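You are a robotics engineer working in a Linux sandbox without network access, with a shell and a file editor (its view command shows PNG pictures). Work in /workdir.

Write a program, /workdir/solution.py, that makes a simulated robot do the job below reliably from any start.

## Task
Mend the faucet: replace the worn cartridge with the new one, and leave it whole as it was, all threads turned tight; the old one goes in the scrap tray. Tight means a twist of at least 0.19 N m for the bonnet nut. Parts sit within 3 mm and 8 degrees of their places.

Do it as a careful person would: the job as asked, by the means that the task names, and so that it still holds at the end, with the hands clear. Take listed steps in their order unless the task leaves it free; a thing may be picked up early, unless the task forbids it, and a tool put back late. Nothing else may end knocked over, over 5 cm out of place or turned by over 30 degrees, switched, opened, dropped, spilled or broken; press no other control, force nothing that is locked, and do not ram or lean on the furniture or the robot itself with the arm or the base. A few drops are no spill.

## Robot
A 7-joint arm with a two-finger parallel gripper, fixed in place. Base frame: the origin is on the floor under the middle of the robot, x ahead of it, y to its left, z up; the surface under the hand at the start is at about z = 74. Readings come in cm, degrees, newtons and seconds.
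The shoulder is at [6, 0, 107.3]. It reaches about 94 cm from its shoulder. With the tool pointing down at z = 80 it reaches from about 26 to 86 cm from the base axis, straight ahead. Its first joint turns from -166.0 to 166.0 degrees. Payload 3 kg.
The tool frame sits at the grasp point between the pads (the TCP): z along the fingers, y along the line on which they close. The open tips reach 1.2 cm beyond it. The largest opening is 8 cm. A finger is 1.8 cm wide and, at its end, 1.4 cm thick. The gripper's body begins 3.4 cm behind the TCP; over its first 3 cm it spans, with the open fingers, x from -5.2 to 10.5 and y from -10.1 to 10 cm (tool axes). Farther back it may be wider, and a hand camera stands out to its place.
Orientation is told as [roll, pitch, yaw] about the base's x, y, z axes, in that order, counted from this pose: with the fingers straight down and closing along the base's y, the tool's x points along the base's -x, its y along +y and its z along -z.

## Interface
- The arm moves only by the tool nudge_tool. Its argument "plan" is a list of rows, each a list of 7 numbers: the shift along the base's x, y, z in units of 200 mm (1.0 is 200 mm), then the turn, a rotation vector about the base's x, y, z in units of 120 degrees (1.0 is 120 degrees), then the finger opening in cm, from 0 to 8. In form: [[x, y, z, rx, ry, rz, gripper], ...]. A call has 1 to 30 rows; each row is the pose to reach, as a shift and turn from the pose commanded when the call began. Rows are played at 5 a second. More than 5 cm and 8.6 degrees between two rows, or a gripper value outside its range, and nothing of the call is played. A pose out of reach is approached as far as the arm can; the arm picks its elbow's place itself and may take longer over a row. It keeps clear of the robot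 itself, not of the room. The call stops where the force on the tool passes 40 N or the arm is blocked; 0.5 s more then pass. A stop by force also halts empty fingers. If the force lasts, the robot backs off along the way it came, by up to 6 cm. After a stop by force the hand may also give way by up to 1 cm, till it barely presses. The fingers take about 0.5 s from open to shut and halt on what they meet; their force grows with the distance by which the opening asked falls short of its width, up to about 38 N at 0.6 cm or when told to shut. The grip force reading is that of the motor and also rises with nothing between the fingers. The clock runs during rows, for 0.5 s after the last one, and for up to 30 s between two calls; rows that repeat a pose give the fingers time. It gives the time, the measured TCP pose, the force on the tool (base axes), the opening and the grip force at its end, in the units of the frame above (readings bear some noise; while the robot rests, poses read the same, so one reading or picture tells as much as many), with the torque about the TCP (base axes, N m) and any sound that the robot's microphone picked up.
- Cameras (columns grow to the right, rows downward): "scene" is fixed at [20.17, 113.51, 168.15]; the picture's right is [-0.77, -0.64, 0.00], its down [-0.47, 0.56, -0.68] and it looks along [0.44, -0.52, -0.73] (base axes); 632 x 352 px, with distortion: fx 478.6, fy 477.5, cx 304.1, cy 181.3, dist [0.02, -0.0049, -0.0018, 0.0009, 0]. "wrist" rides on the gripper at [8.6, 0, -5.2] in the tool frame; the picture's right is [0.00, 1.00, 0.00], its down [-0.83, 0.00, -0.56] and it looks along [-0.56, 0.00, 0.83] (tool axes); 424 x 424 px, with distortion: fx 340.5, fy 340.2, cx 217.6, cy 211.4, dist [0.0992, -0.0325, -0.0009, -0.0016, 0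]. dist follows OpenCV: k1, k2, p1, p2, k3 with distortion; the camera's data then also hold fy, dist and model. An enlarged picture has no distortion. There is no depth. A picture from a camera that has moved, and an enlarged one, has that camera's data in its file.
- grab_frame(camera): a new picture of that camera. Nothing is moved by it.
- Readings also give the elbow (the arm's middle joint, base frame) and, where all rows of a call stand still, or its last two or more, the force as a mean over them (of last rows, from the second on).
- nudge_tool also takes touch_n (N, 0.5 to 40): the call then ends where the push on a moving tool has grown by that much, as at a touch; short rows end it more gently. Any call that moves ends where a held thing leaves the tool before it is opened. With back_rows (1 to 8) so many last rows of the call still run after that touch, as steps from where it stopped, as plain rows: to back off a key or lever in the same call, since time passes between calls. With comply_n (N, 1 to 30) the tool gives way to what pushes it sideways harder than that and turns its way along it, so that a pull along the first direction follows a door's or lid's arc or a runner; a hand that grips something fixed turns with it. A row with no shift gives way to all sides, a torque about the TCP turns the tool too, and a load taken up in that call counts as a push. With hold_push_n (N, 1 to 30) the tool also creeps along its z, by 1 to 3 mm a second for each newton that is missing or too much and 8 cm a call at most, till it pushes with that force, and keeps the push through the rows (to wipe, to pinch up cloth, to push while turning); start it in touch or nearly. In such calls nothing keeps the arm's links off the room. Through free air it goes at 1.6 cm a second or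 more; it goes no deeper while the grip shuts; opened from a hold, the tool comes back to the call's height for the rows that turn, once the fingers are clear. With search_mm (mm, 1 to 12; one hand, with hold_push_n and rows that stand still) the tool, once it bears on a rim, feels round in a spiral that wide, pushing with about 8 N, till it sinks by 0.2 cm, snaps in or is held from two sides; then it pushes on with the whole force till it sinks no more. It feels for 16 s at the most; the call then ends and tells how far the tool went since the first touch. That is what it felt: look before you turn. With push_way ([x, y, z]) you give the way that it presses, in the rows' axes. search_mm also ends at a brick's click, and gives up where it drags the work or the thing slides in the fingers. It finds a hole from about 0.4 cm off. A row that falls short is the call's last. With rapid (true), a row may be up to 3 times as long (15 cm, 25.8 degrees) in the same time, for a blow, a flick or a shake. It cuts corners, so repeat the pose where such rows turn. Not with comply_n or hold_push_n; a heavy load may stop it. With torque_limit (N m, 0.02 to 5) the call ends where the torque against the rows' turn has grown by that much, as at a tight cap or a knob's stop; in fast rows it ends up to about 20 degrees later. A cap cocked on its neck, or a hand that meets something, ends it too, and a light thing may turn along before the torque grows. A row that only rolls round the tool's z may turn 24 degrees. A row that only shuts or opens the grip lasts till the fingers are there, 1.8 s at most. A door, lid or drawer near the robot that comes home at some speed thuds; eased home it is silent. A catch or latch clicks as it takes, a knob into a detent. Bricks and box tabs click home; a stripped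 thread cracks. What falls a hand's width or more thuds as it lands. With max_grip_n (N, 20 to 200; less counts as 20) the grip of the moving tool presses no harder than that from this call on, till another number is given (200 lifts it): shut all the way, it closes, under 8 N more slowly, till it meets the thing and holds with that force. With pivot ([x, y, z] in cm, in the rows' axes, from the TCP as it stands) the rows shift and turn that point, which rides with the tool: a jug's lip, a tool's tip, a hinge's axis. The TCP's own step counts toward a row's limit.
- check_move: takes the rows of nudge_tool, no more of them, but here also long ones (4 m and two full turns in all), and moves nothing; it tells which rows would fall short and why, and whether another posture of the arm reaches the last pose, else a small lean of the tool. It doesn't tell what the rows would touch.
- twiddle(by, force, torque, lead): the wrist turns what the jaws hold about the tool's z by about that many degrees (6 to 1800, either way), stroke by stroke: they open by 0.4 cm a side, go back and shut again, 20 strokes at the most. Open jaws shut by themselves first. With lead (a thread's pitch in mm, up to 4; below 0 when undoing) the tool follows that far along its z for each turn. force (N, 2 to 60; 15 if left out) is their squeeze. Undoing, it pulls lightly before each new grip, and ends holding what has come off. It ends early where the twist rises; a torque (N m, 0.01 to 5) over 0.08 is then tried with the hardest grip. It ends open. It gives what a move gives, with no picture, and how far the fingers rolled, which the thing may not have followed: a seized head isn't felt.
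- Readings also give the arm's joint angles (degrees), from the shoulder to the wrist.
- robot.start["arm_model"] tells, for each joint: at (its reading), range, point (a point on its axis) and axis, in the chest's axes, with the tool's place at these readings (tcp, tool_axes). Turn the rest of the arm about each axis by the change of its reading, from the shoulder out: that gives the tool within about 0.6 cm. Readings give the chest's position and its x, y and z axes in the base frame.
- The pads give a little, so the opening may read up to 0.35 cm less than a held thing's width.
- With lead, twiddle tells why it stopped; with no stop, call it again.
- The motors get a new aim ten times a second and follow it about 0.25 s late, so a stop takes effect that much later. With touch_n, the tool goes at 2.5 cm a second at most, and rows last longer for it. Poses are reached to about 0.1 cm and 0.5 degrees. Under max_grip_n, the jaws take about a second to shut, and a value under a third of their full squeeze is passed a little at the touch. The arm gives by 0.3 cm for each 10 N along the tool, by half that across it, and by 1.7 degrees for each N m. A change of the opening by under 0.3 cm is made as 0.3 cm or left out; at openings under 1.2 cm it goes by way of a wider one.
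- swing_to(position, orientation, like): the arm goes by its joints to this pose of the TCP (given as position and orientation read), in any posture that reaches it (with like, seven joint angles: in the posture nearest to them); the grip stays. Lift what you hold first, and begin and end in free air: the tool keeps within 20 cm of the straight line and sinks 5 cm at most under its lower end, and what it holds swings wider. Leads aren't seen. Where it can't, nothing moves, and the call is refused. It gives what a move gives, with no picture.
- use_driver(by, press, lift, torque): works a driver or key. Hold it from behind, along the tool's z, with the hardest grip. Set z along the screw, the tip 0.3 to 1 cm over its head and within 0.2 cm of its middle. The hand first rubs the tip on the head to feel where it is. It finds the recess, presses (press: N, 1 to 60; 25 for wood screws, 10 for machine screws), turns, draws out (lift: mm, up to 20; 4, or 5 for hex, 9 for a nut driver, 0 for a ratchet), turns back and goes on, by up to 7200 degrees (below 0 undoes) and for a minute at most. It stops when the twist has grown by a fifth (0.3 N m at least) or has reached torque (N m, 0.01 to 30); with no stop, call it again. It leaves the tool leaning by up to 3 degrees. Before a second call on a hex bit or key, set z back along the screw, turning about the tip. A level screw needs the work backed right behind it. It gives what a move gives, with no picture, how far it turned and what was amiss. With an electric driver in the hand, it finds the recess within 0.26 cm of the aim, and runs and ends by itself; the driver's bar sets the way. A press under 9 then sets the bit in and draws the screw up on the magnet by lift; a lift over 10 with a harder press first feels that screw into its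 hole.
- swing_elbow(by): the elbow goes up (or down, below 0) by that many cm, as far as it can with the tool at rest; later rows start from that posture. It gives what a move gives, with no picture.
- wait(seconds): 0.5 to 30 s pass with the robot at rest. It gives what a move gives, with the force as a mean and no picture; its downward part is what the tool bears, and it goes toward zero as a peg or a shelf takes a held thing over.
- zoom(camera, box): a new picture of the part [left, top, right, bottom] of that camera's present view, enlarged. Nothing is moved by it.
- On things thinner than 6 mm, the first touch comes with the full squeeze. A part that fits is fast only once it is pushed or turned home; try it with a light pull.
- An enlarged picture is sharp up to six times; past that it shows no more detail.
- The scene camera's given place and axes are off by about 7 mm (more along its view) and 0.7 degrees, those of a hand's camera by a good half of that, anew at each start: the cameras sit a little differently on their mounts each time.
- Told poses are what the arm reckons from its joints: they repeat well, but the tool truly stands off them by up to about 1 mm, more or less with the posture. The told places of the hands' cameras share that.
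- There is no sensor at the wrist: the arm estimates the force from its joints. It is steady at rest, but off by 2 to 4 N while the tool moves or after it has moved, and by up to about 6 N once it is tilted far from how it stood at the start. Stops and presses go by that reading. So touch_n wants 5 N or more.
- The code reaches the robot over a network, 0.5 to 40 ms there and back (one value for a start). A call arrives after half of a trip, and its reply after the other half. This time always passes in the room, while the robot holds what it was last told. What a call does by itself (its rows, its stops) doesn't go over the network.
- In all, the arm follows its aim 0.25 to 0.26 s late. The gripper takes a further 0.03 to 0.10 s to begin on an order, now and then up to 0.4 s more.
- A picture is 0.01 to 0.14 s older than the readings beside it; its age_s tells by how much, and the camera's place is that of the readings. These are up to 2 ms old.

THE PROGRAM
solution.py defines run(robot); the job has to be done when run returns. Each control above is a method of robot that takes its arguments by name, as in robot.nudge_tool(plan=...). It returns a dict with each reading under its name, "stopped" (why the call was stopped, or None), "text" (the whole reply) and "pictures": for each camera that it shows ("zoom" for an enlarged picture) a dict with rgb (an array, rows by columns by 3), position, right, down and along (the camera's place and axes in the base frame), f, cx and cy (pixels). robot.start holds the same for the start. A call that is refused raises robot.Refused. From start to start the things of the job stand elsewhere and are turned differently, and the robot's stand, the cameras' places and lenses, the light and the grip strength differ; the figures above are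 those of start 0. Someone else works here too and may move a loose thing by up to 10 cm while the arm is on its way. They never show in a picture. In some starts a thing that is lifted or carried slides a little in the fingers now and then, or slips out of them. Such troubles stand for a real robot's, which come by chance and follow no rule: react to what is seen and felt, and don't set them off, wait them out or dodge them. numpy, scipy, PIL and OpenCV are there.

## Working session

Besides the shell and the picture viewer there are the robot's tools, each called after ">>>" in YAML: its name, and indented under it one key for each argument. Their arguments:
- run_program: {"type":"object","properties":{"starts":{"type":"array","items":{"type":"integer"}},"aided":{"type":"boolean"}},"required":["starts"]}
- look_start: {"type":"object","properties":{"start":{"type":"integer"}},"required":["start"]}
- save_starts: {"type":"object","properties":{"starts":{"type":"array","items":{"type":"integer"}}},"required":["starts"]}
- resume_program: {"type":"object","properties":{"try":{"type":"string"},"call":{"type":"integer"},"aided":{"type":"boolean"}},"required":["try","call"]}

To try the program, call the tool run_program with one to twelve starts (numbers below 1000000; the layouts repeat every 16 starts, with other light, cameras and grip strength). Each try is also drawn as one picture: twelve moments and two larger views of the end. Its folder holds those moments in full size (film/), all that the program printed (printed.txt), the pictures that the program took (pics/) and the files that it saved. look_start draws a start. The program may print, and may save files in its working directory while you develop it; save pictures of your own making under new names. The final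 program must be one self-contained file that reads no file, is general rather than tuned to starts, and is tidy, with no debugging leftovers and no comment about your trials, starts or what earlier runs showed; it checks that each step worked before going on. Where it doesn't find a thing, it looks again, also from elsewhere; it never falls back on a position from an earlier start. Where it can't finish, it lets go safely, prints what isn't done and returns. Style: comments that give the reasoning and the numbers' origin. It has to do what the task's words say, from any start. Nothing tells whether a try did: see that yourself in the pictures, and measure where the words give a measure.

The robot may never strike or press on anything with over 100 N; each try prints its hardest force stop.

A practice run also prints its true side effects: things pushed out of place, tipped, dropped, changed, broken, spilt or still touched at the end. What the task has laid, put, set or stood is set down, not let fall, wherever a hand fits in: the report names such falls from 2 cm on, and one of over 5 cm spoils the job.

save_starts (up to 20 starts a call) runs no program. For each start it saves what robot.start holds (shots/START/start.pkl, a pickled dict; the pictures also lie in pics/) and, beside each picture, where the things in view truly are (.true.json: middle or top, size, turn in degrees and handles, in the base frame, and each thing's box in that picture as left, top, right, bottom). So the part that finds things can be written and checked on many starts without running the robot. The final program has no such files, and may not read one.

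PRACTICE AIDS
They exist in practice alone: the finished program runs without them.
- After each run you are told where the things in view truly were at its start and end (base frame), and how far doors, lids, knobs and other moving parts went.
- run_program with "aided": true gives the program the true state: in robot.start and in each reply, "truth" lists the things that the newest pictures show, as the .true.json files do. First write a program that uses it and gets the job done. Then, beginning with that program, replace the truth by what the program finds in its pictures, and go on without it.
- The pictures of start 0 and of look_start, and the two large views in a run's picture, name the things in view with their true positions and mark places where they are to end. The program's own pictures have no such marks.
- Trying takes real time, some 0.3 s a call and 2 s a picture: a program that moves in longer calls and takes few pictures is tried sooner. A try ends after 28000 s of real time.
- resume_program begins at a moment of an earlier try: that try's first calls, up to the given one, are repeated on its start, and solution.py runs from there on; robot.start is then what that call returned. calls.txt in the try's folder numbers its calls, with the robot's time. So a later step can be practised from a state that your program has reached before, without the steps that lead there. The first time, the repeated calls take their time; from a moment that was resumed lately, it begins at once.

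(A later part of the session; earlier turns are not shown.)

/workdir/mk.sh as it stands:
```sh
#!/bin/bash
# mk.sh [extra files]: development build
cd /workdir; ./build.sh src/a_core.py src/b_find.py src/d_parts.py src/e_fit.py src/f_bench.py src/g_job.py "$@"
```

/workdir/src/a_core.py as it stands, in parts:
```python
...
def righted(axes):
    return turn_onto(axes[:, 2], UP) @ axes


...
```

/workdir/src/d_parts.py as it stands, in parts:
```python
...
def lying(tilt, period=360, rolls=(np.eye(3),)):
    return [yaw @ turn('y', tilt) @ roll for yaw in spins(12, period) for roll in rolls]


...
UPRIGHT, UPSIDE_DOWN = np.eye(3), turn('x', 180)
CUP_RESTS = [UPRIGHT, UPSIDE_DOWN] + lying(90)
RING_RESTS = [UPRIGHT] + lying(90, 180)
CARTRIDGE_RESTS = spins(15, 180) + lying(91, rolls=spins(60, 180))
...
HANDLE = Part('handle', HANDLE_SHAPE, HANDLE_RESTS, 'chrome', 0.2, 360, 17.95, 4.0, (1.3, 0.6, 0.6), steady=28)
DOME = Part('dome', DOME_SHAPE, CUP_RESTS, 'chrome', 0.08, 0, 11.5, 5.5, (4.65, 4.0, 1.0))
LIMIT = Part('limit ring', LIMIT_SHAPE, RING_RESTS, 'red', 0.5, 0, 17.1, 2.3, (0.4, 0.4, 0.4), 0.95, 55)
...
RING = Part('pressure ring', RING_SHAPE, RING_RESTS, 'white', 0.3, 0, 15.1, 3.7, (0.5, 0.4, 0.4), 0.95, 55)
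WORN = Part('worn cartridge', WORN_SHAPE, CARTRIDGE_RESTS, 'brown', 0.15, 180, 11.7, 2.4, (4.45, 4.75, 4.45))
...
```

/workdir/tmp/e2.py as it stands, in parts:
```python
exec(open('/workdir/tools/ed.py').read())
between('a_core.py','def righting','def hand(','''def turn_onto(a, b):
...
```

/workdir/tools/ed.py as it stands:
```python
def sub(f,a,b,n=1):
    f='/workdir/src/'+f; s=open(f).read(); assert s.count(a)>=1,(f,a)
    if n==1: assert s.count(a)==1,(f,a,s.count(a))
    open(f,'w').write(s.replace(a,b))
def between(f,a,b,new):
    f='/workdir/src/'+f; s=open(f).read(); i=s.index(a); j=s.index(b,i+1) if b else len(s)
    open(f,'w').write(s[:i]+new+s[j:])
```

```bash
cd /workdir; sed -n 1,330p src/g_job.py
```

```text
# ------------------------------------------------------------------- the job

# Scores of a fit. Parts that are there score from 0.45 (brown or chrome, lying on wood) to 0.9.
# Other things pass for them with up to 0.4 from one side, and with less from two.
SEEN, SEEN_TWICE, STILL_SEEN = 0.45, 0.4, 0.3
TOUCH = 7.0           # N; the force reading wanders by up to 4 while the arm moves
PLAY = 2.2            # the open fingers are this much wider than the part
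ENGAGED = 0.8         # a part that catches on an edge stays 1 or more above its seat
# How far a fit may move a pose: three shifts, three turns.
ON_TABLE = (0.4, 0.4, 0.04, 1, 1, 8)
ON_POST = (0.1, 0.1, 0.4, 3, 3, 8)
ANYHOW = (0.5, 0.5, 0.5, 10, 10, 10)
UNMOVED = (0.06, 0.1, 0.06, 1, 1.5, 3)        # this and the next along the tool's axes
SLID = (0.3, 0.1, 0.3, 2, 8, 8)


def better(plain, other):
    """Of two (pose, score), the plain one unless the other is clearly better."""
    return other if other[1] > plain[1] + 0.03 else plain


def squeezed(part, pose):
    """A part's pose in tool axes once the pads have centred it and squared it up."""
    top = pose[1][:, 2]
    spin = turn_onto(top, unit(top * ([1, 0, 1] if abs(top[1]) < 0.8 else [0, 1, 0])))
    pads = part.depth * UP
    place, axes = pads + spin @ (pose[0] - pads), spin @ pose[1]
    return place - placed((place, axes), part.shape.middle) * [0, 1, 0], axes


class Mender:
    def __init__(self, robot):
        self.robot = robot
        self.arm = Arm(robot)
        self.eye = Eye(robot, self.arm)
        self.bench = None
        self.held = None      # the part in the fingers
        self.hold = None      # its pose in tool axes
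        self.gripped = 0.0    # the opening at which it was taken
        self.mishaps = []     # the hand's poses where the present step went wrong
        self.fallen = set()   # parts that slipped out and have not been set down since

    def survey(self):
        arm = self.arm
        squares = find_faucet(self.robot, arm, self.eye)
        views = []
        for bearing in arm.bearing(squares[0]) + np.array([30, 0, -30, -60]):
            arm.arc(arm.around(bearing, 36, TABLE + 38), hand(bearing), settle=1)
            views.append(self.eye.look())
        self.bench = bench = Bench(arm, squares, views)
        self.yaw = bench.spout + 180      # the hand's usual turn: its camera over the spout
        for part in (TRAY, NEW):
            hints = [point for view in views for point in self.likely_places(view, part)[:1]]
            bench.poses[part] = self.search(part, min(hints, key=lambda p: norm(p - bench.foot), default=bench.foot))

    # ---- moving

    def body(self):
        """Points on the hand and on what it holds, in tool axes."""
        load = [placed(self.hold, self.held.shape.points[::4])] if self.held else []
        return np.vstack([HAND_BODY, finger_points(max(self.arm.opening, self.arm.width)), *load])

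    def check(self, arrived):
        """Ends the step if the load is gone or the arm did not get where it was sent."""
        arm, bench = self.arm, self.bench
        if self.held and (not arrived or arm.width < self.gripped - 0.5):
            arm.note(self.robot.wait(seconds=1.0))
            if arm.width < 0.4:
                part, self.held = self.held, None
                self.fallen.add(part)
                # Until it is seen again, take it to be where it would be most in the way.
                near_post = norm((arm.p - bench.foot)[:2]) < 8
                bench.poses[part] = (bench.foot + STEM_TOP * UP if near_post else at_height(arm.p, bench.level), UPRIGHT)
                raise Again(f'the {part.name} slipped out of the fingers')
        if not arrived:
            raise Again('the arm was stopped on its way')

    def travel(self, point, axes):
        """Goes to a pose: up, round the base as low as is safe, and down."""
        arm = self.arm
        if norm((point - arm.aim[0])[:2]) < 1.5 and angle_between(axes, arm.aim[1]) < 10:
            way = [(at_height(point, max(point[2], arm.aim[0][2])), axes)]
        else:
            way = arm.way_round(point, axes)
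            body, ground = self.body(), self.bench.ground()
            heights = np.array([p[2] + self.bench.headroom(p + body @ a.T, ground) for p, a in way])
            heights = np.max([np.pad(heights, 1, 'edge')[i:i + len(way)] for i in range(3)], 0)
            way = [(at_height(p, z), a) for (p, a), z in zip(way, heights)]
            way[-1] = (at_height(point, max(point[2], heights[-1])), axes)
        arrived = arm.follow(way + [(point, axes)], 3.5, settle=2)
        arm.trust_readings(0.25)
        self.check(arrived)

    def feel_to(self, point, step):
        """Goes straight to a point until something is touched. True if nothing was."""
        arrived = self.arm.line(point, step=step, touch_n=TOUCH)
        self.check(arrived or 'left the tool' not in self.arm.text)
        return arrived

    def rise(self, by):
        self.check(self.arm.line(at_height(self.arm.aim[0], self.arm.p[2] + by), step=1.5))

    def let_go(self):
        """Takes the push off the held part, opens and draws the fingers up past it."""
        arm, part = self.arm, self.held
        self.rise(0.05)
        self.bench.poses[part] = self.load_pose()
        self.held = None
        self.fallen.discard(part)
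        arm.grip(arm.width + PLAY)
        self.rise(4)

    # ---- looking

    def face(self, point, distance, turned=0):
        """Brings the camera to look at a point from about that far. False if it cannot."""
        arm = self.arm
        axes = hand(arm.bearing(point) + turned)
        places = [self.eye.facing(point, axes, distance) - back * along(arm.bearing(point)) for back in range(0, 14, 2)]
        body, ground = self.body() @ axes.T, self.bench.ground()
        for place in places:
            place[2] += max(self.bench.headroom(place + body, ground), 0)
            if arm.reaches(place, axes):
                if not self.held:
                    arm.opening = OPEN
                self.travel(place, axes)
                return True
        return False

    def zoom(self, point, radius):
        view = self.eye.zoom(point, radius)
        self.bench.see(view)
        return view

    def likely_places(self, view, part):
        bench = self.bench
        table = cv2.dilate(bench.bare.astype(np.uint8), np.ones((13, 13)))
        return [point for point in blobs(view, part, bench.wood, bench.level)
                if bench.lookup(table, point) and 28 < self.arm.radius(point) < 92]

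    def close_up(self, part, point):
        """An enlarged picture that shows the whole part if its bulk is within 3 of a point."""
        return self.zoom(at_height(point, self.bench.level + part.shape.radius / 2), part.shape.size + 3)

    def look_at(self, part, point, views):
        """Looks for a part that lies in any way within about 3 of a point. Gives (pose, score)."""
        bench = self.bench
        if part is TRAY:
            return find_tray(views[-1], bench.wood, at_height(point, bench.level))
        within = 4.5 if part is HANDLE else 2.7
        options = [option for level in bench.supports(point, within)
                   for option in resting(part, at_height(point, level), within)]
        flat = recognise(views, part, bench.wood, options, ON_TABLE, tries=12, whole=True)
        pose, score = better(flat, recognise(views, part, bench.wood, [as_option(flat[0])], ANYHOW, whole=True))
        return (best_spin(views[-1], part.shape, pose, 90) if part is NEW and tilt_of(pose[1]) < 10 else pose), score

    def look_again(self, part, pose):
        """Looks whether a part on the table is where it was. Gives (pose, score)."""
        if part is TRAY:
            return find_tray(self.close_up(part, pose[0]), self.bench.wood, pose[0])
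        view = self.zoom(placed(pose, part.shape.bulk), part.shape.size + 1.5)
        return recognise([view], part, None, [(pose[1], pose[0] + grid(0.6, 0.6, 0))], ON_TABLE)

    def look_on_post(self, part):
        """Looks for a part anywhere on the faucet's axis, straight or askew. Gives (pose, score)."""
        bench = self.bench
        seat, axes = bench.seat(part)
        above = bench.poses[part][0][2] - seat[2] > ENGAGED
        self.travel(at_height(seat, bench.level + (30 if above else 23.5)), hand(self.yaw))
        view = self.zoom(seat + part.shape.middle + 2 * above * UP, 4.6 + 2 * above)
        view.others = [(WORN_SHAPE, bench.seat(WORN))] * (part not in (WORN, NEW))
        column = seat + np.arange(-0.15, STEM_TOP - part.seat + 0.5, 0.15)[:, None] * UP
        turns = spins(15, part.period) if part.period else [UPRIGHT]
        straight = recognise([view], part, bench.wood, [(axes @ t, places) for t in turns
                                                      for places in (column[:8], column[8:])], ON_POST)
        if straight[1] > SEEN + 0.1:
            return straight
        tilts = [rotation(tilt * along(side)) for tilt in (12, 25, 40) for side in range(0, 360, 45)] + [UPSIDE_DOWN]
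        middles = (column[::2, None] + part.shape.middle + grid(0.9, 0.9, 0)).reshape(-1, 3)
        options = [(tilt @ axes @ t, middles - tilt @ part.shape.middle) for tilt in tilts for t in turns[::2]]
        return better(straight, recognise([view], part, bench.wood, options, ANYHOW))

    def search(self, part, near):
        """Looks all over the table for a part, beginning near a point, and from several sides."""
        bench = self.bench
        lookouts = bench.lookouts(near)
        tour = ([(near, 0), (near, 75)] + [(point, 0) for point in lookouts[:6]] + [(near, -75), (near, 150)]
                + [(point, 0) for point in lookouts[6:]] + [(point, 75) for point in lookouts])
        for point, turned in tour:
            if not self.face(point, 28, turned):
                continue
            view = self.eye.look()
            bench.see(view)
            hints = [self.look_at(part, place, [self.close_up(part, place)])
                     for place in self.likely_places(view, part)[:4]]
            for hint, score in sorted(hints, key=lambda entry: -entry[1])[:2]:
                # What only looks like the part from one side does not from another.
                bulk = placed(hint, part.shape.bulk)
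                views = [self.close_up(part, bulk) for by in (-30, 30)
                         if score > STILL_SEEN and self.face(bulk, 17 + part.shape.size, turned + by)]
                if len(views) == 1 and self.face(bulk, 17 + part.shape.size, turned):
                    views.append(self.close_up(part, bulk))
                if views:
                    pose, score = self.look_at(part, bulk, views)
                    if score > SEEN_TWICE:
                        return pose
        raise Trouble(f'the {part.name} was not found')

    def locate(self, part):
        """A part's pose now: it is looked for where it should be, then everywhere."""
        bench = self.bench
        last = bench.poses[part]
        bulk = placed(last, part.shape.bulk)
        if bench.on_post(last):
            pose, score = self.look_on_post(part)
        else:
            self.face(bulk, 17 + part.shape.size)
            pose, score = self.look_again(part, last)
        if score < SEEN:
            del bench.poses[part]
            pose = self.search(part, at_height(bulk, bench.level))
        bench.poses[part] = pose
        return pose

    def still_there(self, part, pose):
        pose, score = self.look_again(part, pose)
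        if score < STILL_SEEN:
            raise Again(f'the {part.name} is no longer where it was')
        self.bench.poses[part] = pose
        return pose

    def load_pose(self):
        return placed((self.arm.p, self.arm.axes), self.hold[0]), self.arm.axes @ self.hold[1]

    def measure_load(self):
        """Looks how the held part sits in the fingers now, for it may have slid or turned."""
        arm, part = self.arm, self.held
        self.check(True)
        view = self.eye.zoom(arm.p + 2 * arm.axes[:, 2], 4.8)
        pose = self.load_pose()
        pads = arm.p + part.depth * arm.axes[:, 2]

        def slid(tilts, shifts):
            turns = [rotation(tilt * arm.axes[:, 1]) for tilt in tilts]
            return recognise([view], part, None, [(t @ pose[1], pads + t @ (pose[0] - pads) + shifts @ arm.axes.T)
                                                for t in turns], SLID, arm.axes, tries=4)
        found = better(recognise([view], part, None, [as_option(pose)], UNMOVED, arm.axes),
                       slid(range(-20, 21, 10), grid(0.9, 0, 1.2)))
        if found[1] < SEEN:
            found = better(found, slid(range(-90, 91, 10), grid(2.1, 0, 3.3) + 1.5 * UP))
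        if found[1] > STILL_SEEN:
            pose = found[0]
            if part is NEW:
                pose = fit([view], part.shape, best_spin(view, part.shape, pose, 45), UNMOVED, arm.axes, 0.05)[0]
            self.hold = (arm.axes.T @ (pose[0] - arm.p), arm.axes.T @ pose[1])

    # ---- taking a part

    def clearances(self, point, axes, opening, boxes, ground):
        """The hand's least gap to known things, and its body's height over the table."""
        body = point + HAND_BODY @ axes.T
        points = np.vstack([body, point + finger_points(opening) @ axes.T])
        return min(box.gap(points).min() for box in boxes), (body[:, 2] - self.bench.lookup(ground, body)).min()

    def grasp_angles(self, part, pose):
        """Ways to turn the hand for taking a part, as (effort, axes), the easiest first."""
        lever, top = pose[1][:, 0], pose[1][:, 2]
        stance = stance_of(pose[1])
        # With the camera over the handle's lever, it sees lever and mark while the handle is held.
        best = heading(top) if stance == LYING else heading(lever) + 180 if part is HANDLE else self.yaw
        leans = [0] if self.bench.on_post(pose) else range(-45, 46, 15 if stance == STANDING else 5)
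        rolls = (0, 12, -12, 22, -22) if stance == LYING else [0]
        ways = []
        for turned, lean, roll in product(range(-180, 180, 15), leans, rolls):
            axes = rotation(roll * top) @ hand(best + turned, lean)
            # The hand can lean far with its camera up, but little with it down. So a part that has
            # to be stood up is taken with its top toward the camera, and as near the palm as may be.
            swing = np.degrees(np.arctan2(top @ axes[:, 0], -top @ axes[:, 2]))
            effort = abs(lean) if stance == STANDING or part is WORN else max(swing, -1.7 * swing)
            if stance == LYING:
                # Taken askew, it turns between the pads and may only be good for moving it.
                effort += abs(roll) + 3 * abs(wrap(turned, 180))
            elif part is HANDLE:
                # Upside down, it rolls over as the hand leans if the fingers close along the lever.
                effort += 0.3 * abs(turned) if stance == STANDING else 2 * abs(wrap(turned + 90, 180))
            ways.append((effort + 0.02 * abs(wrap(best + turned - self.yaw)), axes))
        return sorted(ways, key=lambda way: way[0])

    def choose_grasp(self, part, pose):
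        """The hand's pose for taking a part, and the width that then lies between the fingers."""
        arm, bench = self.arm, self.bench
        boxes = bench.boxes([p for p, at in bench.poses.items() if p is part or bench.on_post(pose) and bench.on_post(at)])
        ground = bench.ground()
        points = placed(pose, part.shape.points)
        pinch = placed(pose, part.pinch[stance_of(pose[1])] * UP)
        least, grasp = np.inf, None
        for effort, axes in self.grasp_angles(part, pose):
            if effort > least:
                break
            point = pinch - part.depth * axes[:, 2]
            too_low = points[:, 2].min() + 0.15 - (point + finger_points(part.width) @ axes.T)[:, 2].min()
            point = point + max(too_low, 0) * UP
            x, y, z = ((points - point) @ axes).T
            between = y[(abs(x) < 1.0) & (z < 1.2)]
            if too_low > 0.45 or not between.size or np.ptp(between) > OPEN - 1 or (z[abs(x) < 3] < -3.3).any():
                continue
            point, width = point + (between.min() + between.max()) / 2 * axes[:, 1], np.ptp(between)
            way = [point - back * axes[:, 2] for back in (0, 4, 8)]
            way.append(at_height(way[-1], max(way[-1][2], bench.level + CRUISE + 5)))
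            if not all(arm.reaches(p, axes) for p in way):
                continue
            gap, height = np.min([self.clearances(p, axes, min(width + PLAY, OPEN), boxes, ground) for p in way], 0)
            failures = sum(norm(p - point) < 8 and angle_between(a, axes) < 20 for p, a in self.mishaps)
            effort += 60 * max(1.5 - gap, 0) + 25 * abs(width - part.width) + 40 * failures
            if gap > -0.3 and height > 0.6 and effort < least:
                least, grasp = effort, (point, axes, width)
        if grasp is None:
            raise Trouble(f'the hand cannot get at the {part.name}')
        return grasp

    def pick(self, part, pose):
        arm, bench = self.arm, self.bench
        point, axes, width = self.choose_grasp(part, pose)
        on_post = bench.on_post(pose)
        # The tips come level with the part's top when the hand is this far back.
        clear = 1.2 + ((point - placed(pose, part.shape.points)) @ axes[:, 2]).max()
        arm.opening = min(width + PLAY, OPEN)
        self.travel(point - (clear + 4.5) * axes[:, 2], axes)
```

```bash
cd /workdir; sed -n 331,700p src/g_job.py
```

```text
        for back in (clear + 0.7, 0):
            if not on_post:
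                seen = self.still_there(part, pose)
                point, pose = point + placed(seen, part.shape.middle) - placed(pose, part.shape.middle), seen
            if not self.feel_to(point - back * axes[:, 2], 0.4):
                raise Again(f'the hand met something over the {part.name}')
        if not on_post:
            pose = self.still_there(part, pose)
        hold = squeezed(part, (arm.axes.T @ (pose[0] - arm.p), arm.axes.T @ pose[1]))
        arm.grip(0, max_grip_n=200)
        if not min(width, part.width) - 0.5 < arm.width < width + 0.5:
            raise Again(f'the fingers missed the {part.name}')
        if part is NUT and self.is_engaged(part, pose):
            self.unscrew()
        self.held, self.hold, self.gripped = part, hold, arm.width
        del bench.poses[part]
        if on_post:
            self.check(arm.line(at_height(arm.aim[0], arm.p[2] + 1.5), step=0.3))
            lowest = placed(self.load_pose(), part.shape.points)[:, 2].min()
            self.rise(max(bench.level + (14.5 if part in (WORN, NEW) else STEM_TOP + 1.5) - lowest, 0))
        else:
            self.check(arm.line(arm.aim[0] - 6 * axes[:, 2], step=1.5))

    # ---- putting a part somewhere

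    def hand_for(self, pose):
        """The hand's pose that gives the held part this pose."""
        axes = pose[1] @ self.hold[1].T
        return pose[0] - axes @ self.hold[0], axes

    def stances(self, part):
        """The axes that leaning the hand can give the held part, the most welcome first: upright,
        else on its side or upside down, from where another grasp can stand it up."""
        ranked = []
        for lean in range(-70, 46, 5):
            axes = hand(self.yaw, lean) @ self.hold[1]
            tilt = tilt_of(axes)
            lever_level = part is not HANDLE or abs(axes[2, 0]) < 0.25
            if tilt < part.steady:
                rank, axes = tilt, righted(axes) if tilt < 4 else axes
            elif part in (RING, LIMIT) and tilt > 180 - part.steady:      # alike on both sides
                rank = 180 - tilt
            elif lever_level and abs(tilt - 91) < 14:
                rank = abs(tilt - 91) + (0 if part is WORN else 100)
            else:
                rank = (200 if lever_level else 400) + 180 - tilt
            ranked.append((rank + 0.1 * abs(lean), axes))
        return [axes for _, axes in sorted(ranked, key=lambda entry: entry[0])]

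    def handy_turn(self, part, axes, spot):
        """By how much to turn a part that is put on a spot, so that its next grasp is easy."""
        bearing = self.arm.bearing(spot)
        if stance_of(axes) == LYING:
            return bearing + 180 - heading(axes[:, 2])
        if part is HANDLE:
            return (self.bench.spout if stance_of(axes) == STANDING else bearing + 90) - heading(axes[:, 0])
        return 0

    def choose_placing(self, part, spots):
        """The pose in which the held part is let go."""
        arm, bench = self.arm, self.bench
        boxes, ground = bench.boxes(), bench.ground()
        spots = sorted(spots, key=lambda spot: sum(norm((p - spot)[:2]) < 8 for p, _ in self.mishaps))
        for stance in self.stances(part):
            lowest = (part.shape.points @ stance.T)[:, 2].min()
            point, tool = self.hand_for((-lowest * UP, stance))
            if min((point + HAND_BODY @ tool.T)[:, 2].min() - 0.4, (point + finger_points(0) @ tool.T)[:, 2].min()) < 0:
                continue
            for turned, spot in product(sorted(range(-150, 181, 30), key=abs), spots):
                axes = turn('z', self.handy_turn(part, stance, spot) + turned) @ stance
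                pose = spot - at_height(axes @ part.shape.middle, lowest), axes
                point, tool = self.hand_for(pose)
                if arm.reaches(point, tool) and arm.reaches(point + (CRUISE + 2) * UP, tool):
                    gap, height = self.clearances(point, tool, min(arm.width + PLAY, OPEN), boxes, ground)
                    if min(gap, height + 0.4, *(box.gap(placed(pose, part.shape.points)).min() for box in boxes)) > 0.7:
                        return pose
        raise Trouble(f'there is no room to put the {part.name}')

    def set_down(self, part, spots):
        """Lowers the held part until it touches, on the first of the spots that will do."""
        self.measure_load()
        point, axes = self.hand_for(self.choose_placing(part, spots))
        self.travel(point + CRUISE * UP, axes)
        self.measure_load()
        pose = self.choose_placing(part, [min(spots, key=lambda spot: norm(spot - self.load_pose()[0])), *spots])
        point, axes = self.hand_for(pose)
        self.travel(point + 5 * UP, axes)
        if self.feel_to(point + 1.2 * UP, 0.4):
            self.feel_to(point - 1.5 * UP, 0.15)
        if self.arm.p[2] > point[2] + 1:
            self.rise(4)
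            raise Again(f'the {part.name} met something on its way down')
        self.let_go()

    def park(self, part):
        self.set_down(part, self.bench.free_spots(8 * along(self.bench.spout) * (part is HANDLE)))

    def scrap(self, part):
        place, axes = self.locate(TRAY)
        spots = place + 0.4 * UP + grid(3, 2, 0, step=1) @ axes.T
        self.set_down(part, spots[np.argsort(norm(spots - place))])

    def lead_in(self, part):
        """From how high over its seat a part is lowered: clear of the stem, or of the faucet's rim."""
        return 2.8 if part is NEW else STEM_TOP + 1.5 - part.seat

    def seating(self, part):
        """The pose in its seat that the hand can give the held part, or None if it is held amiss."""
        arm, bench = self.arm, self.bench
        pinch = placed(self.hold, part.pinch[0] * UP) - [0, 0, part.depth]
        if norm(pinch) > 1.0 or self.hold[1][2, 2] > -0.75 or abs(arm.width - part.width) > 0.5:
            return None
        place, axes = bench.seat(part)
        if not part.period:
            axes = righted(hand(self.yaw) @ self.hold[1])
        boxes, ground = bench.boxes([p for p, at in bench.poses.items() if bench.on_post(at)])[2:], bench.ground()
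        poses = [(place, t @ axes) for t in spins(part.period or 30)]
        for pose in sorted(poses, key=lambda pose: abs(wrap(yaw_and_tilt(self.hand_for(pose)[1])[0] - self.yaw))):
            point, tool = self.hand_for(pose)
            if (arm.reaches(point, tool) and arm.reaches(point + self.lead_in(part) * UP, tool)
                    and min(self.clearances(point, tool, part.width + PLAY, boxes, ground)) > 0.5):
                return pose
        return None

    def insert(self, part):
        """Lowers the held part into its seat. Where it catches, it is tried a little aside."""
        arm = self.arm
        height = self.lead_in(part)
        # The fits leave about 0.05 of play all round, and the lugs 2 degrees.
        misses = [(0, 0), (0, 0)] + [(0.1 * along(side), 0) for side in (0, 180, 90, 270)]
        misses += [(0, spin) for spin in (3, -3, 6, -6) if part.period]
        misses += [(0.2 * along(side), 0) for side in range(0, 360, 45)]
        for attempt, (shift, spin) in enumerate([misses[0]] + misses):
            self.measure_load()
            seat = self.seating(part)
            if seat is None:
                return self.park(part) if attempt == 0 else self.withdraw(part)
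            point, axes = self.hand_for((seat[0] + shift, turn('z', spin) @ seat[1]))
            self.travel(point + height * UP, axes)
            if attempt > 0:
                self.feel_to(point - 0.4 * UP, 0.18)
                if arm.p[2] - point[2] < ENGAGED:
                    return self.let_go()
                height = arm.p[2] - point[2] + 0.5
                self.rise(0.5)
        self.withdraw(part)

    def withdraw(self, part):
        """Takes a part that does not go in off the faucet again, for a new grasp."""
        self.rise(9)
        self.park(part)

    # ---- nut and dome

    def height_in_seat(self, part, pose):
        return pose[0][2] - self.bench.seat(part)[0][2]

    def is_engaged(self, part, pose):
        askew = wrap(heading(pose[1][:, 0]) - heading(self.bench.seat(part)[1][:, 0]), part.period) if part.period else 0
        return (self.bench.on_post(pose) and self.height_in_seat(part, pose) < ENGAGED
                and tilt_of(pose[1]) < 7 and abs(askew) < 7)

    def grip_nut(self, wrist, height, force):
        """Takes the nut anew, with the wrist at one end of its range."""
        arm, bench = self.arm, self.bench
        arm.grip(NUT.width + PLAY)
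        point = bench.seat(NUT)[0] + (height + NUT.pinch[0] + NUT.depth) * UP
        self.check(arm.arc(point, hand(arm.bearing(point) + wrist)))
        arm.grip(0, max_grip_n=force)

    def unscrew(self):
        """Undoes the nut until a light pull lifts it. The thread rises 0.1 in a 240 degree stroke."""
        arm = self.arm
        for stroke in range(10):
            self.grip_nut(-70, min(0.1 * stroke, 0.5), 200)
            self.check(arm.roll(32, step=4) and arm.roll(208, 0.1))
            height = arm.aim[0][2]
            if arm.line(arm.aim[0] + UP, step=0.1, touch_n=TOUCH):
                return
            arm.line(at_height(arm.aim[0], height))
        raise Trouble('the bonnet nut does not come off')

    def release_twist(self):
        """Opens the fingers and tells the twist that they held. The torque reading drifts with the
        arm's posture, so only its change at rest counts."""
        holding = self.arm.torque[2]
        self.arm.grip(NUT.width + PLAY)
        return holding - self.arm.torque[2]

    def tighten(self):
        """Runs the nut down with a light grip, which slips at about 0.2 N m, then pulls it tight."""
        arm = self.arm
        for stroke in range(10):
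            self.grip_nut(170, max(0.4 - 0.1 * stroke, 0), 20)
            self.check(arm.line(arm.aim[0] - 0.08 * UP) and arm.roll(-240, -0.1))
            if self.release_twist() > 0.12:
                break
        # The twist rises to 0.4 N m, as the nut was found, within 24 degrees. A reading of it is
        # good to 0.05, so two strokes have to agree.
        twists = []
        for _ in range(6):
            self.grip_nut(60, 0, 200)
            arm.roll(-40, step=2, torque_limit=0.38)
            twists.append(self.release_twist())
            if len(twists) > 1 and min(twists[-2:]) > 0.25:
                print(f'the bonnet nut holds {np.mean(twists[-2:]):.2f} N m')
                return self.rise(5)
        self.rise(5)
        raise Again('the bonnet nut does not get tight')

    def press_dome(self):
        """Presses on the dome's flat rim, 1.25 to 1.6 from the axis, with the fingertips until
        it snaps home. That takes up to 25 N, and each step adds 3."""
        arm, bench = self.arm, self.bench
        arm.opening = 2.7
        self.travel(bench.seat(DOME)[0] + 9.5 * UP, hand(self.yaw))
        self.feel_to(arm.aim[0] - 3 * UP, 0.15)
        for _ in range(16):
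            if 'snap' in arm.text or arm.force[2] > 31 or not arm.line(arm.aim[0] - 0.2 * UP, step=0.1):
                break
        pressed = 'snap' in arm.text or arm.force[2] > 28
        self.rise(4)
        if not pressed:
            raise Again('the dome was not pressed home')

    # ---- the steps

    def bring(self, part, put, is_there, fasten=None):
        """Handles a part until a look shows that it is where it belongs."""
        self.mishaps = []
        for _ in range(12):
            try:
                if not self.held:
                    pose = self.locate(part)
                    # What has merely fallen into its place is taken up again and set down properly.
                    if is_there(part, pose) and not (part in self.fallen and put != self.park):
                        if fasten is None or fasten(part):
                            return
                        pose = self.bench.poses[part]
                    self.pick(part, pose)
                put(part)
            except Again as mishap:
                print(f'{mishap}; trying again')
                self.mishaps.append((self.arm.p, self.arm.axes))
                self.back_off()
        raise Trouble(f'the {part.name} did not get to its place')

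    def back_off(self):
        """Opens empty fingers and draws the hand back from whatever it was near."""
        arm = self.arm
        if not self.held:
            arm.grip(max(arm.opening, arm.width + PLAY))
        arm.line(arm.p - 4 * arm.axes[:, 2] if not self.held else arm.p + UP, arm.axes, step=1.0)

    def fasten(self, part):
        """Makes an engaged part fast. True if it then sits within the task's 0.3, with a margin."""
        if part is NUT:
            self.tighten()
        elif part is DOME:
            self.press_dome()
        pose = self.locate(part) if part in (NUT, DOME) else self.bench.poses[part]
        return self.is_engaged(part, pose) and self.height_in_seat(part, pose) < 0.25

    def is_off(self, part, pose):
        return not self.bench.on_post(pose)

    def is_scrapped(self, part, pose):
        if not self.is_off(part, pose):
            return False
        self.locate(TRAY)
        return self.bench.in_tray(part, pose)

    def steps(self):
        yield 'find the faucet, the tray and the new cartridge', self.survey
        for part in (HANDLE, DOME, LIMIT, NUT, RING):
            yield f'take off the {part.name}', partial(self.bring, part, self.park, self.is_off)
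        yield 'put the worn cartridge in the tray', partial(self.bring, WORN, self.scrap, self.is_scrapped)
        for part in (NEW, RING, NUT, LIMIT, DOME, HANDLE):
            yield f'fit the {part.name}', partial(self.bring, part, self.insert, self.is_engaged, self.fasten)
        yield 'check the tray', partial(self.bring, WORN, self.scrap, self.is_scrapped)

    def stand_clear(self):
        """Puts down whatever is still held, and lifts the hand away from the work."""
        arm = self.arm
        for _ in range(3):
            with suppress(Again, Trouble, self.robot.Refused):
                if self.held:
                    self.park(self.held)
        with suppress(Again, self.robot.Refused):
            if self.bench:
                bearing = arm.bearing(self.bench.foot)
                self.travel(arm.around(bearing, 42, TABLE + 36), hand(bearing))


def run(robot):
    mender = Mender(robot)
    steps = list(mender.steps())
    try:
        while steps:
            steps[0][1]()
            del steps[0]
        print('the faucet is mended')
    except (Trouble, Again, robot.Refused) as trouble:
        print(f'{trouble}. Not done:', '; '.join(name for name, _ in steps))
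    mender.stand_clear()
```

```bash
cd /workdir; cat tmp/b2.py; cat tools/rec.py; cat tools/tr.py; cat tools/ed.py; ls runs | tail -30
```

```text
exec(open('/workdir/tools/rec.py').read())
import time
for run,k,n in (('030_start62',1,81),('030_start62',1,86),('030_start62',7,899),('030_start49',7,561),('030_start48',1,82),('030_start58',1,114),('030_start55',7,661),('030_start51',1,161),('030_start51',1,84),('030_start58',1,59),('030_start58',7,640)):
    m,V=mender_at(run,k,n); v=[v for v in V if v.info][-1]; part=PT[v.info[0]]; pose=v.info[1]; arm,bench=m.arm,m.bench
    t0=time.time(); print(run,part.name,v.n,pose[0],'t%.0f'%tilt_of(pose[1]),end=' ')
    try:
        point,axes,w=m.choose_grasp(part,pose); print('wrist %.0f'%arm.wrist_turn(point,axes),yaw_and_tilt(axes)[1].round(),'w %.2f'%w,'%.1fs'%(time.time()-t0),end=' ')
        m.held=part; m.hold=squeezed(part,(axes.T@(pose[0]-point),axes.T@pose[1])); arm.width=w; bench.poses.pop(part,None)
        p=m.choose_placing(part,bench.free_spots(0*UP)); pt,tl=m.hand_for(p); print('-> t%.0f'%tilt_of(p[1]),'wrist %.0f'%arm.wrist_turn(pt,tl),yaw_and_tilt(tl)[1].round(),'%.1fs'%(time.time()-t0))
    except Trouble as e: print(e)
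import pickle,glob,sys
_src=''.join(open('/workdir/src/'+f).read() for f in ('a_core.py','b_find.py'))
import os
for f in ('d_parts.py','e_fit.py','f_bench.py','g_job.py'):
    if os.path.exists('/workdir/src/'+f): _src+=open('/workdir/src/'+f).read()
exec(_src)
np.set_printoptions(precision=2,suppress=True,linewidth=170)
def load(run):
    d=pickle.load(open(f'/workdir/runs/{run}/rec.pkl','rb')); out=[]
    for r in d['views']:
        v=View(dict(rgb=cv2.imdecode(np.frombuffer(r['png'],'u1'),1),f=r['f'],cx=r['centre'][0],cy=r['centre'][1]),r['origin'],r['axes'])
        v.tool=r['tool']; v.n=r['n']; v.tag=r['tag']; v.where=r['where']; v.width=r['width']; v.run=run
        v.info=r.get('info'); v.truth={t['name']:t for t in (r['truth'] or []) if 'centre' in t}; out.append(v)
    return out,d['notes']
def runs(*pats): return [p.split('/')[-1] for pat in pats for p in sorted(glob.glob('/workdir/runs/'+pat))]
def sheet(ims,cols,cell,out='/workdir/tmp/m.png',labels=None):
    rows=(len(ims)+cols-1)//cols; h=int(cell*ims[0].shape[0]/ims[0].shape[1]); M=np.zeros((rows*h,cols*cell,3),'u1')
    for k,im in enumerate(ims):
        t=cv2.resize(np.ascontiguousarray(im),(cell,h),interpolation=cv2.INTER_AREA if im.shape[1]>cell else cv2.INTER_CUBIC)
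        if labels: cv2.putText(t,str(labels[k]),(3,13),0,.42,(0,0,0),3); cv2.putText(t,str(labels[k]),(3,13),0,.42,(255,255,0),1)
        M[k//cols*h:k//cols*h+h,k%cols*cell:k%cols*cell+cell]=t
    cv2.imwrite(out,M[...,::-1])
def draw(v,shape,pose,S=420):
    k=S/v.rgb.shape[1]; im=cv2.resize(v.rgb,None,fx=k,fy=k,interpolation=cv2.INTER_CUBIC)
    pts,nr,off,sure=match_edges(v,shape,pose,0.05)
    for p,s in zip(v.project(placed(pose,pts)),sure): cv2.circle(im,tuple(((p+.5)*k-.5).round().astype(int).tolist()),1,(0,255,0) if s>.5 else (255,0,0),-1)
    return im
PT={p.name:p for p in (HANDLE,DOME,LIMIT,NUT,RING,WORN,NEW,TRAY)}
def mender_at(run,k,upto):
    import base64,zlib
    s=pickle.loads(zlib.decompress(base64.b64decode(open(f'/workdir/runs/{run}/state_{k}.txt').read())))
    m=Mender.__new__(Mender); m.arm=Arm.__new__(Arm); vars(m.arm).update(s['arm']); m.eye=Eye.__new__(Eye); vars(m.eye).update(s['eye'],arm=m.arm)
    b=m.bench=Bench.__new__(Bench); vars(b).update(s['bench']); b.poses={PT[n]:x for n,x in b.poses.items()}
    st=np.arange(-100.,101.); b.cells=at_height(m.arm.shoulder,b.level)+lattice(st,st,[0]).reshape(201,201,3); b.radius=norm((b.cells-m.arm.shoulder)[...,:2])
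    m.yaw=s['yaw']; m.held=m.hold=None; m.fallen=set(); m.mishaps=[]
    V,N=load(run); V=[v for v in V if s['n']<v.n<=upto]
    for v in V:
        if 'measure' not in v.where: b.see(v)
    return m,V
import sys,glob,re
NAME={'handle':'faucet handle','dome':'trim dome'}
for d in [p for pat in sys.argv[1:] for p in sorted(glob.glob('/workdir/runs/'+pat))]:
    L=open(d+'/log.txt').read().split('\n'); T={}; out=None; n=0; last=''; print(d[-11:])
    def flush():
        global out
        if out:
            o=[]
            for x in out:
                if o and o[-1][0]==x: o[-1][1]+=1
                else: o.append([x,1])
            s=' '.join(x+('*%d'%c if c>1 else '') for x,c in o); print('  ',s[:330])
        out=None
    for l in L:
        m=re.match(r'(\d+) ',l)
        if m: n=m[1]
        m=re.match(r'\s+T (.*) \[(.*)\] yaw (\S+) tilt (\S+)',l)
        if m: T[m[1]]=m[4]
        m=re.match(r'   # TUMBLED (.*?) the',l)
        if m: flush(); part=m[1]; out=['%s@%s t%s:'%(part,n,T.get(NAME.get(part,part)))]
        if out is None: continue
        m=re.match(r'   # (look_at|look_again) \D+ (\S+) at .* tilt (\S+) yaw \S+(?: err \[(.*)\] tilt (\S+))?',l)
        if m:
            e=max(abs(float(x)) for x in m[4].split()) if m[4] else -1
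            last='[%s t%.0f/%s e%.1f]'%(m[2],float(m[3]),m[5],e)
        m=re.match(r'   # choose_grasp .* tilt \[\s*(\S+)\s+(\S+)',l)
        if m: out.append('%s G%.0f@%s'%(last,-float(m[2]),n))
        m=re.match(r'   # choose_placing .* tilt (\d+) hand yaw \S+ tilt \[\s*(\S+)\s+(\S+)',l)
        if m: out.append('P%s/%.0f'%(m[1],round(-float(m[3])/5)*5))
        if l.startswith('   # PRINT'):
            t=l[11:]; out.append('OK' if 'stood' in t else 'gone'+last if 'no longer' in t else 'met' if 'met some' in t else 'slip' if 'slipped' in t else 'miss' if 'missed' in t else last+t[:40])
            if 'stood' in t or 'TROUBLE' in t: flush()
    flush()
def sub(f,a,b,n=1):
    f='/workdir/src/'+f; s=open(f).read(); assert s.count(a)>=1,(f,a)
    if n==1: assert s.count(a)==1,(f,a,s.count(a))
    open(f,'w').write(s.replace(a,b))
def between(f,a,b,new):
    f='/workdir/src/'+f; s=open(f).read(); i=s.index(a); j=s.index(b,i+1) if b else len(s)
    open(f,'w').write(s[:i]+new+s[j:])
024_start54
024_start55
024_start56
024_start57
024_start58
024_start59
024_start60
025_start48
025_start51
026_start48
026_start49
026_start50
026_start52
026_start53
026_start54
026_start55
026_start56
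026_start57
026_start58
026_start59
026_start60
027_start55
028_start59
029_start60
030_start48
030_start49
030_start51
030_start55
030_start58
030_start62
```

```bash
cd /workdir; cat > tmp/e3.py <<'EOF'
exec(open('/workdir/tools/ed.py').read())
sub('d_parts.py','''RING_RESTS = [UPRIGHT] + lying(90, 180)''','''DOME_RESTS = CUP_RESTS + lying(131.5)         # on its cone
RING_RESTS = [UPRIGHT] + lying(90, 180)''')
sub('d_parts.py','''DOME_SHAPE, CUP_RESTS''','''DOME_SHAPE, DOME_RESTS''')
between('g_job.py','''            lever_level = part is not HANDLE''','''        return [axes for _, axes in sorted(ranked''','''            if tilt < part.steady:
                rank, axes = tilt, righted(axes) if tilt < 4 else axes
            elif part in (RING, LIMIT) and tilt > 180 - part.steady:      # alike on both sides
                rank = 180 - tilt
            elif abs(tilt - 91) < 14 or part is HANDLE:                   # the handle cannot roll away
                rank = abs(tilt - 91) + (0 if part is WORN else 100)
            else:
                rank = 380 - tilt
            lever_slope = abs(axes[2, 0]) if part is HANDLE else 0
            ranked.append((rank + 0.1 * abs(lean) + 400 * max(lever_slope - 0.4, 0), axes))
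''')
sub('g_job.py','range(-70, 46, 5)','range(-70, 46, 3)')
EOF
python3 tmp/e3.py; python3 tmp/b2.py
```

```text
030_start62 handle 78 [ 0.98 56.95 76.25] t177 wrist -26 [ -0. -25.   0.] w 4.00 0.2s -> t145 wrist -39 [-0.  7. -0.] 0.3s
030_start62 dome 84 [10.02 70.03 85.42] t0 wrist 3 [0. 0. 0.] w 5.50 0.0s -> t0 wrist -10 [0. 0. 0.] 0.1s
030_start62 new cartridge 898 [-11.66  51.77  75.78] t91 wrist 145 [22.  5.  0.] w 2.40 1.7s -> t92 wrist -0 [ 0.  4. -0.] 1.7s
030_start49 new cartridge 560 [52.68 66.54 75.83] t91 wrist 101 [-12. -15.  -0.] w 2.39 0.1s -> t6 wrist 30 [-0. 70.  0.] 0.1s
030_start48 handle 82 [42.74 45.91 75.83] t89 wrist 77 [13. 34. -0.] w 4.33 0.1s -> t28 wrist 47 [ -0. -26.   0.] 0.2s
030_start58 handle 114 [53.2  34.76 75.96] t91 wrist 143 [ 0. 25. -0.] w 4.00 0.2s -> t91 wrist 0 [ 0. 25. -0.] 0.3s
030_start55 new cartridge 661 [46.18 20.98 75.79] t91 wrist 181 [ -0. -25.  -0.] w 2.39 0.1s -> t0 wrist -27 [-0. 66. -0.] 0.1s
030_start51 handle 161 [39.67 55.11 75.89] t90 wrist 49 [  0. -10.   0.] w 4.00 0.1s -> t91 wrist -0 [ -0. -11.  -0.] 0.1s
030_start51 handle 84 [38.73 49.02 76.6 ] t178 wrist 36 [0. 0. 0.] w 4.01 0.1s -> t112 wrist -0 [-0. 67.  0.] 0.2s
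030_start58 handle 58 [70.16 45.01 92.  ] t3 wrist -35 [0. 0. 0.] w 3.99 0.0s -> t0 wrist -27 [-0.  3. -0.] 0.1s
030_start58 new cartridge 634 [82.7  31.42 73.93] t1 wrist -22 [ -0. -15.  -0.] w 2.40 0.0s -> t0 wrist -18 [  0. -16.  -0.] 0.1s
```

```bash
cd /workdir; ./mk.sh src/dbg.py src/dbg_state.py src/t_tumble.py
```

```text
built 1764 lines
```

>>> run_program:
  starts: [64,65,66,67,68,69]
  aided: true

```text
start 64: the program ran to its end; ended at 677 s after 409 calls; force stops 0; side effects: none; picture: runs/031_start64/film.png
truly, at the start (base frame, cm): new cartridge middle [73.1, 33.8, 78.1], turned 94.0 degrees; faucet handle middle [61.4, 50.0, 93.2], turned -90.0 degrees; trim dome middle [65.0, 50.0, 88.7], turned -90.0 degrees; scrap tray top [53.7, 34.6, 74.4], turned 100.0 degrees
truly, at the end (base frame, cm): new cartridge middle [56.0, 16.1, 78.1], turned -133.0 degrees; pressure ring middle [66.1, 20.1, 74.4], turned -90.0 degrees; limit ring middle [67.8, 36.7, 74.4], turned -4.0 degrees; faucet handle middle [42.9, 48.8, 75.3], turned -1.0 degrees; bonnet nut middle [37.9, 62.0, 76.4], turned 180.0 degrees; trim dome middle [37.9, 34.0, 77.2], turned -117.0 degrees; worn cartridge middle [72.6, 0.0, 75.8], turned 154.0 degrees; scrap tray top [53.7, 34.6, 74.4], turned 100.0 degrees; scrap tray middle [53.7, 34.6, 75.5], turned 100.0 degrees
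the worn cartridge slipped out of the fingers; trying again
the faucet is mended

start 65: the program ran to its end; ended at 506 s after 396 calls; force stops 0; side effects: none; picture: runs/031_start65/film.png
truly, at the start (base frame, cm): new cartridge middle [29.7, 50.8, 78.1], turned 50.0 degrees; faucet handle middle [20.0, 66.4, 93.2], turned 0.0 degrees; trim dome middle [20.0, 70.0, 88.7], turned 0.0 degrees; scrap tray top [35.9, 64.0, 74.4], turned -2.0 degrees
truly, at the end (base frame, cm): new cartridge middle [29.7, 50.8, 78.1], turned 50.0 degrees; faucet handle middle [-12.2, 54.5, 75.3], turned -160.0 degrees; trim dome middle [20.0, 70.0, 88.7], turned 0.0 degrees; worn cartridge middle [19.9, 70.0, 89.8], turned 0.0 degrees
n its way; trying again
the arm was stopped on its way; trying again
TROUBLE the limit ring did not get to its place
the arm was stopped on its way; trying again
the arm was stopped on its way; trying again
the arm was stopped on its way; trying again
the arm was stopped on its way; trying again
the arm was stopped on its way; trying again
the arm was stopped on its way; trying again
the arm was stopped on its way; trying again
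the arm was stopped on its way; trying again
the arm was stopped on its way; trying again
the arm was stopped on its way; trying again
the arm was stopped on its way; trying again
the arm was stopped on its way; trying again
TROUBLE the bonnet nut did not get to its place
the arm was stopped on its way; trying again
the arm was stopped on its way; trying again
the arm was stopped on its way; trying again
the arm was stopped on its way; trying again
the arm was stopped on its way; trying again
the arm was stopped on its way; trying again
the arm was stopped on its way; trying again
the arm was stopped on its way; trying again
the arm was stopped on its way; trying again
the arm was stopped on its way; trying again
the arm was stopped on its way; trying again
the arm was stopped on its way; trying again
TROUBLE the pressure ring did not get to its place
the arm was stopped on its way; trying again
the arm was stopped on its way; trying again
the arm was stopped on its way; trying again
the arm was stopped on its way; trying again
the arm was stopped on its way; trying again
the arm was stopped on its way; trying again
the arm was stopped on its way; trying again
the arm was stopped on its way; trying again
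the arm was stopped on its way; trying again
the arm was stopped on its way; trying again
the arm was stopped on its way; trying again
the arm was stopped on its way; trying again
TROUBLE the worn cartridge did not get to its place
the arm was stopped on its way; trying again
the arm was stopped on its way; trying again
the arm was stopped on its way; trying again
the arm was stopped on its way; trying again
the arm was stopped on its way; trying again
the arm was stopped on its way; trying again
the arm was stopped on its way; trying again
the arm was stopped on its way; trying again
the arm was stopped on its way; trying again
the arm was stopped on its way; trying again
the arm was stopped on its way; trying again
the arm was stopped on its way; trying again
TROUBLE the new cartridge did not get to its place
the faucet is mended

start 66: the program ran to its end; ended at 1357 s after 820 calls; force stops 0; side effects: none; picture: runs/031_start66/film.png
truly, at the start (base frame, cm): new cartridge middle [60.7, 14.9, 78.1], turned 143.0 degrees; faucet handle middle [61.4, 35.0, 93.2], turned -90.0 degrees; trim dome middle [65.0, 35.0, 88.7], turned -90.0 degrees; scrap tray top [66.0, 2.0, 74.4], turned -90.0 degrees
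truly, at the end (base frame, cm): new cartridge middle [60.7, 14.9, 78.1], turned 143.0 degrees; limit ring middle [37.9, 36.0, 74.4], turned -111.0 degrees; faucet handle middle [53.7, 43.4, 75.6], turned -60.0 degrees; bonnet nut middle [45.9, 56.0, 76.4], turned -165.0 degrees; trim dome middle [44.0, 20.1, 77.2], turned -128.0 degrees; worn cartridge middle [46.0, 56.1, 78.1], turned 91.0 degrees; scrap tray top [66.0, 2.0, 74.4], turned -90.0 degrees; leaflet middle [94.3, 52.4, 87.3], turned -97.0 degrees; scrap tray middle [66.0, 2.0, 75.5], turned -90.0 degrees
the hand met something over the handle; trying again
the hand met something over the handle; trying again
the hand met something over the handle; trying again
the hand met something over the handle; trying again
the hand met something over the handle; trying again
the fingers missed the handle; trying again
the hand met something over the handle; trying again
the hand met something over the handle; trying again
the hand met something over the handle; trying again
the fingers missed the handle; trying again
the fingers missed the handle; trying again
the fingers missed the handle; trying again
TROUBLE the handle did not get to its place
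TROUBLE the pressure ring was not found
 [-1.  ,  0.  , -0.02]]), array([[ 0.34,  0.22,  0.91],
       [ 0.79,  0.45, -0.41],
       [-0.5 ,  0.87, -0.02]]), array([[ 0.36, -0.19,  0.91],
       [ 0.79, -0.46, -0.41],
       [ 0.5 ,  0.87, -0.02]]), array([[-0.02,  0.21,  0.98],
       [ 0.  ,  0.98, -0.21],
       [-1.  ,  0.  , -0.02]]), array([[ 0.17,  0.12,  0.98],
       [ 0.85,  0.49, -0.21],
       [-0.5 ,  0.87, -0.02]]), array([[ 0.19, -0.09,  0.98],
       [ 0.85, -0.49, -0.21],
       [ 0.5 ,  0.87, -0.02]])], colour='brown', coloured=0.15, period=180, seat=11.7, width=2.4, pinch=(4.45, 4.75, 4.45), depth=0.6, steady=22)

start 67: the program ran to its end; ended at 779 s after 457 calls; force stops 0; side effects: none; picture: runs/031_start67/film.png
truly, at the start (base frame, cm): new cartridge middle [62.4, 30.1, 78.1], turned -74.0 degrees; faucet handle middle [54.0, 46.9, 93.2], turned -45.0 degrees; trim dome middle [56.6, 49.5, 88.7], turned -45.0 degrees; scrap tray top [80.6, 26.9, 74.4], turned -45.0 degrees
truly, at the end (base frame, cm): new cartridge middle [26.0, 62.0, 78.1], turned -75.0 degrees; pressure ring middle [25.5, 43.8, 74.4], turned 3.0 degrees; limit ring middle [29.1, 17.6, 74.4], turned -31.0 degrees; faucet handle middle [29.4, 40.5, 75.3], turned -59.0 degrees; bonnet nut middle [37.8, 29.9, 76.4], turned 106.0 degrees; trim dome middle [42.0, 58.0, 77.2], turned -45.0 degrees; worn cartridge middle [56.2, 15.8, 75.8], turned 108.0 degrees; scrap tray top [80.6, 26.9, 74.4], turned -45.0 degrees
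the bonnet nut met something on its way down; trying again
the hand met something over the bonnet nut; trying again
the faucet is mended

start 68: the program ran to its end; ended at 976 s after 579 calls; force stops 0; side effects: none; picture: runs/031_start68/film.png
truly, at the start (base frame, cm): new cartridge middle [75.0, 35.0, 78.1], turned 143.0 degrees; faucet handle middle [61.4, 45.0, 93.2], turned -90.0 degrees; trim dome middle [65.0, 45.0, 88.7], turned -90.0 degrees; scrap tray top [66.0, 12.0, 74.4], turned -90.0 degrees
truly, at the end (base frame, cm): new cartridge middle [40.1, 52.9, 75.8], turned 83.0 degrees; pressure ring middle [38.7, 3.0, 74.4], turned -61.0 degrees; limit ring middle [34.5, 38.4, 74.4], turned -17.0 degrees; faucet handle middle [37.9, 32.3, 75.3], turned -74.0 degrees; bonnet nut middle [43.7, 57.1, 76.4], turned 97.0 degrees; trim dome middle [54.4, 33.7, 77.2], turned -75.0 degrees; worn cartridge middle [52.0, 9.9, 75.8], turned 101.0 degrees; scrap tray top [66.5, 12.0, 74.4], turned -87.0 degrees
the handle slipped out of the fingers; trying again
the arm was stopped on its way; trying again
the arm was stopped on its way; trying again
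the arm was stopped on its way; trying again
the arm was stopped on its way; trying again
the arm was stopped on its way; trying again
the arm was stopped on its way; trying again
the arm was stopped on its way; trying again
the arm was stopped on its way; trying again
the arm was stopped on its way; trying again
the arm was stopped on its way; trying again
the arm was stopped on its way; trying again
the arm was stopped on its way; trying again
TROUBLE the new cartridge did not get to its place
the faucet is mended

start 69: the program ran to its end; ended at 851 s after 492 calls; force stops 0; side effects: none; picture: runs/031_start69/film.png
truly, at the start (base frame, cm): new cartridge middle [18.8, 62.4, 78.1], turned -89.0 degrees; faucet handle middle [0.0, 66.4, 93.2], turned 0.0 degrees; trim dome middle [0.0, 70.0, 88.7], turned 0.0 degrees; scrap tray top [33.0, 71.0, 74.4], turned 0.0 degrees
truly, at the end (base frame, cm): new cartridge middle [16.6, 62.6, 78.1], turned 91.0 degrees; pressure ring middle [-2.2, 35.7, 74.4], turned 36.0 degrees; limit ring middle [-5.3, 33.8, 74.4], turned 39.0 degrees; faucet handle middle [-14.1, 56.5, 75.3], turned 37.0 degrees; bonnet nut middle [-28.2, 60.0, 76.4], turned -53.0 degrees; trim dome middle [12.1, 45.8, 77.2], turned -166.0 degrees; worn cartridge middle [-15.8, 44.2, 75.8], turned -153.0 degrees; scrap tray top [31.8, 73.1, 74.4], turned 4.0 degrees
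the hand met something over the new cartridge; trying again
the hand met something over the new cartridge; trying again
the hand met something over the new cartridge; trying again
the hand met something over the new cartridge; trying again
the hand met something over the new cartridge; trying again
the faucet is mended
```

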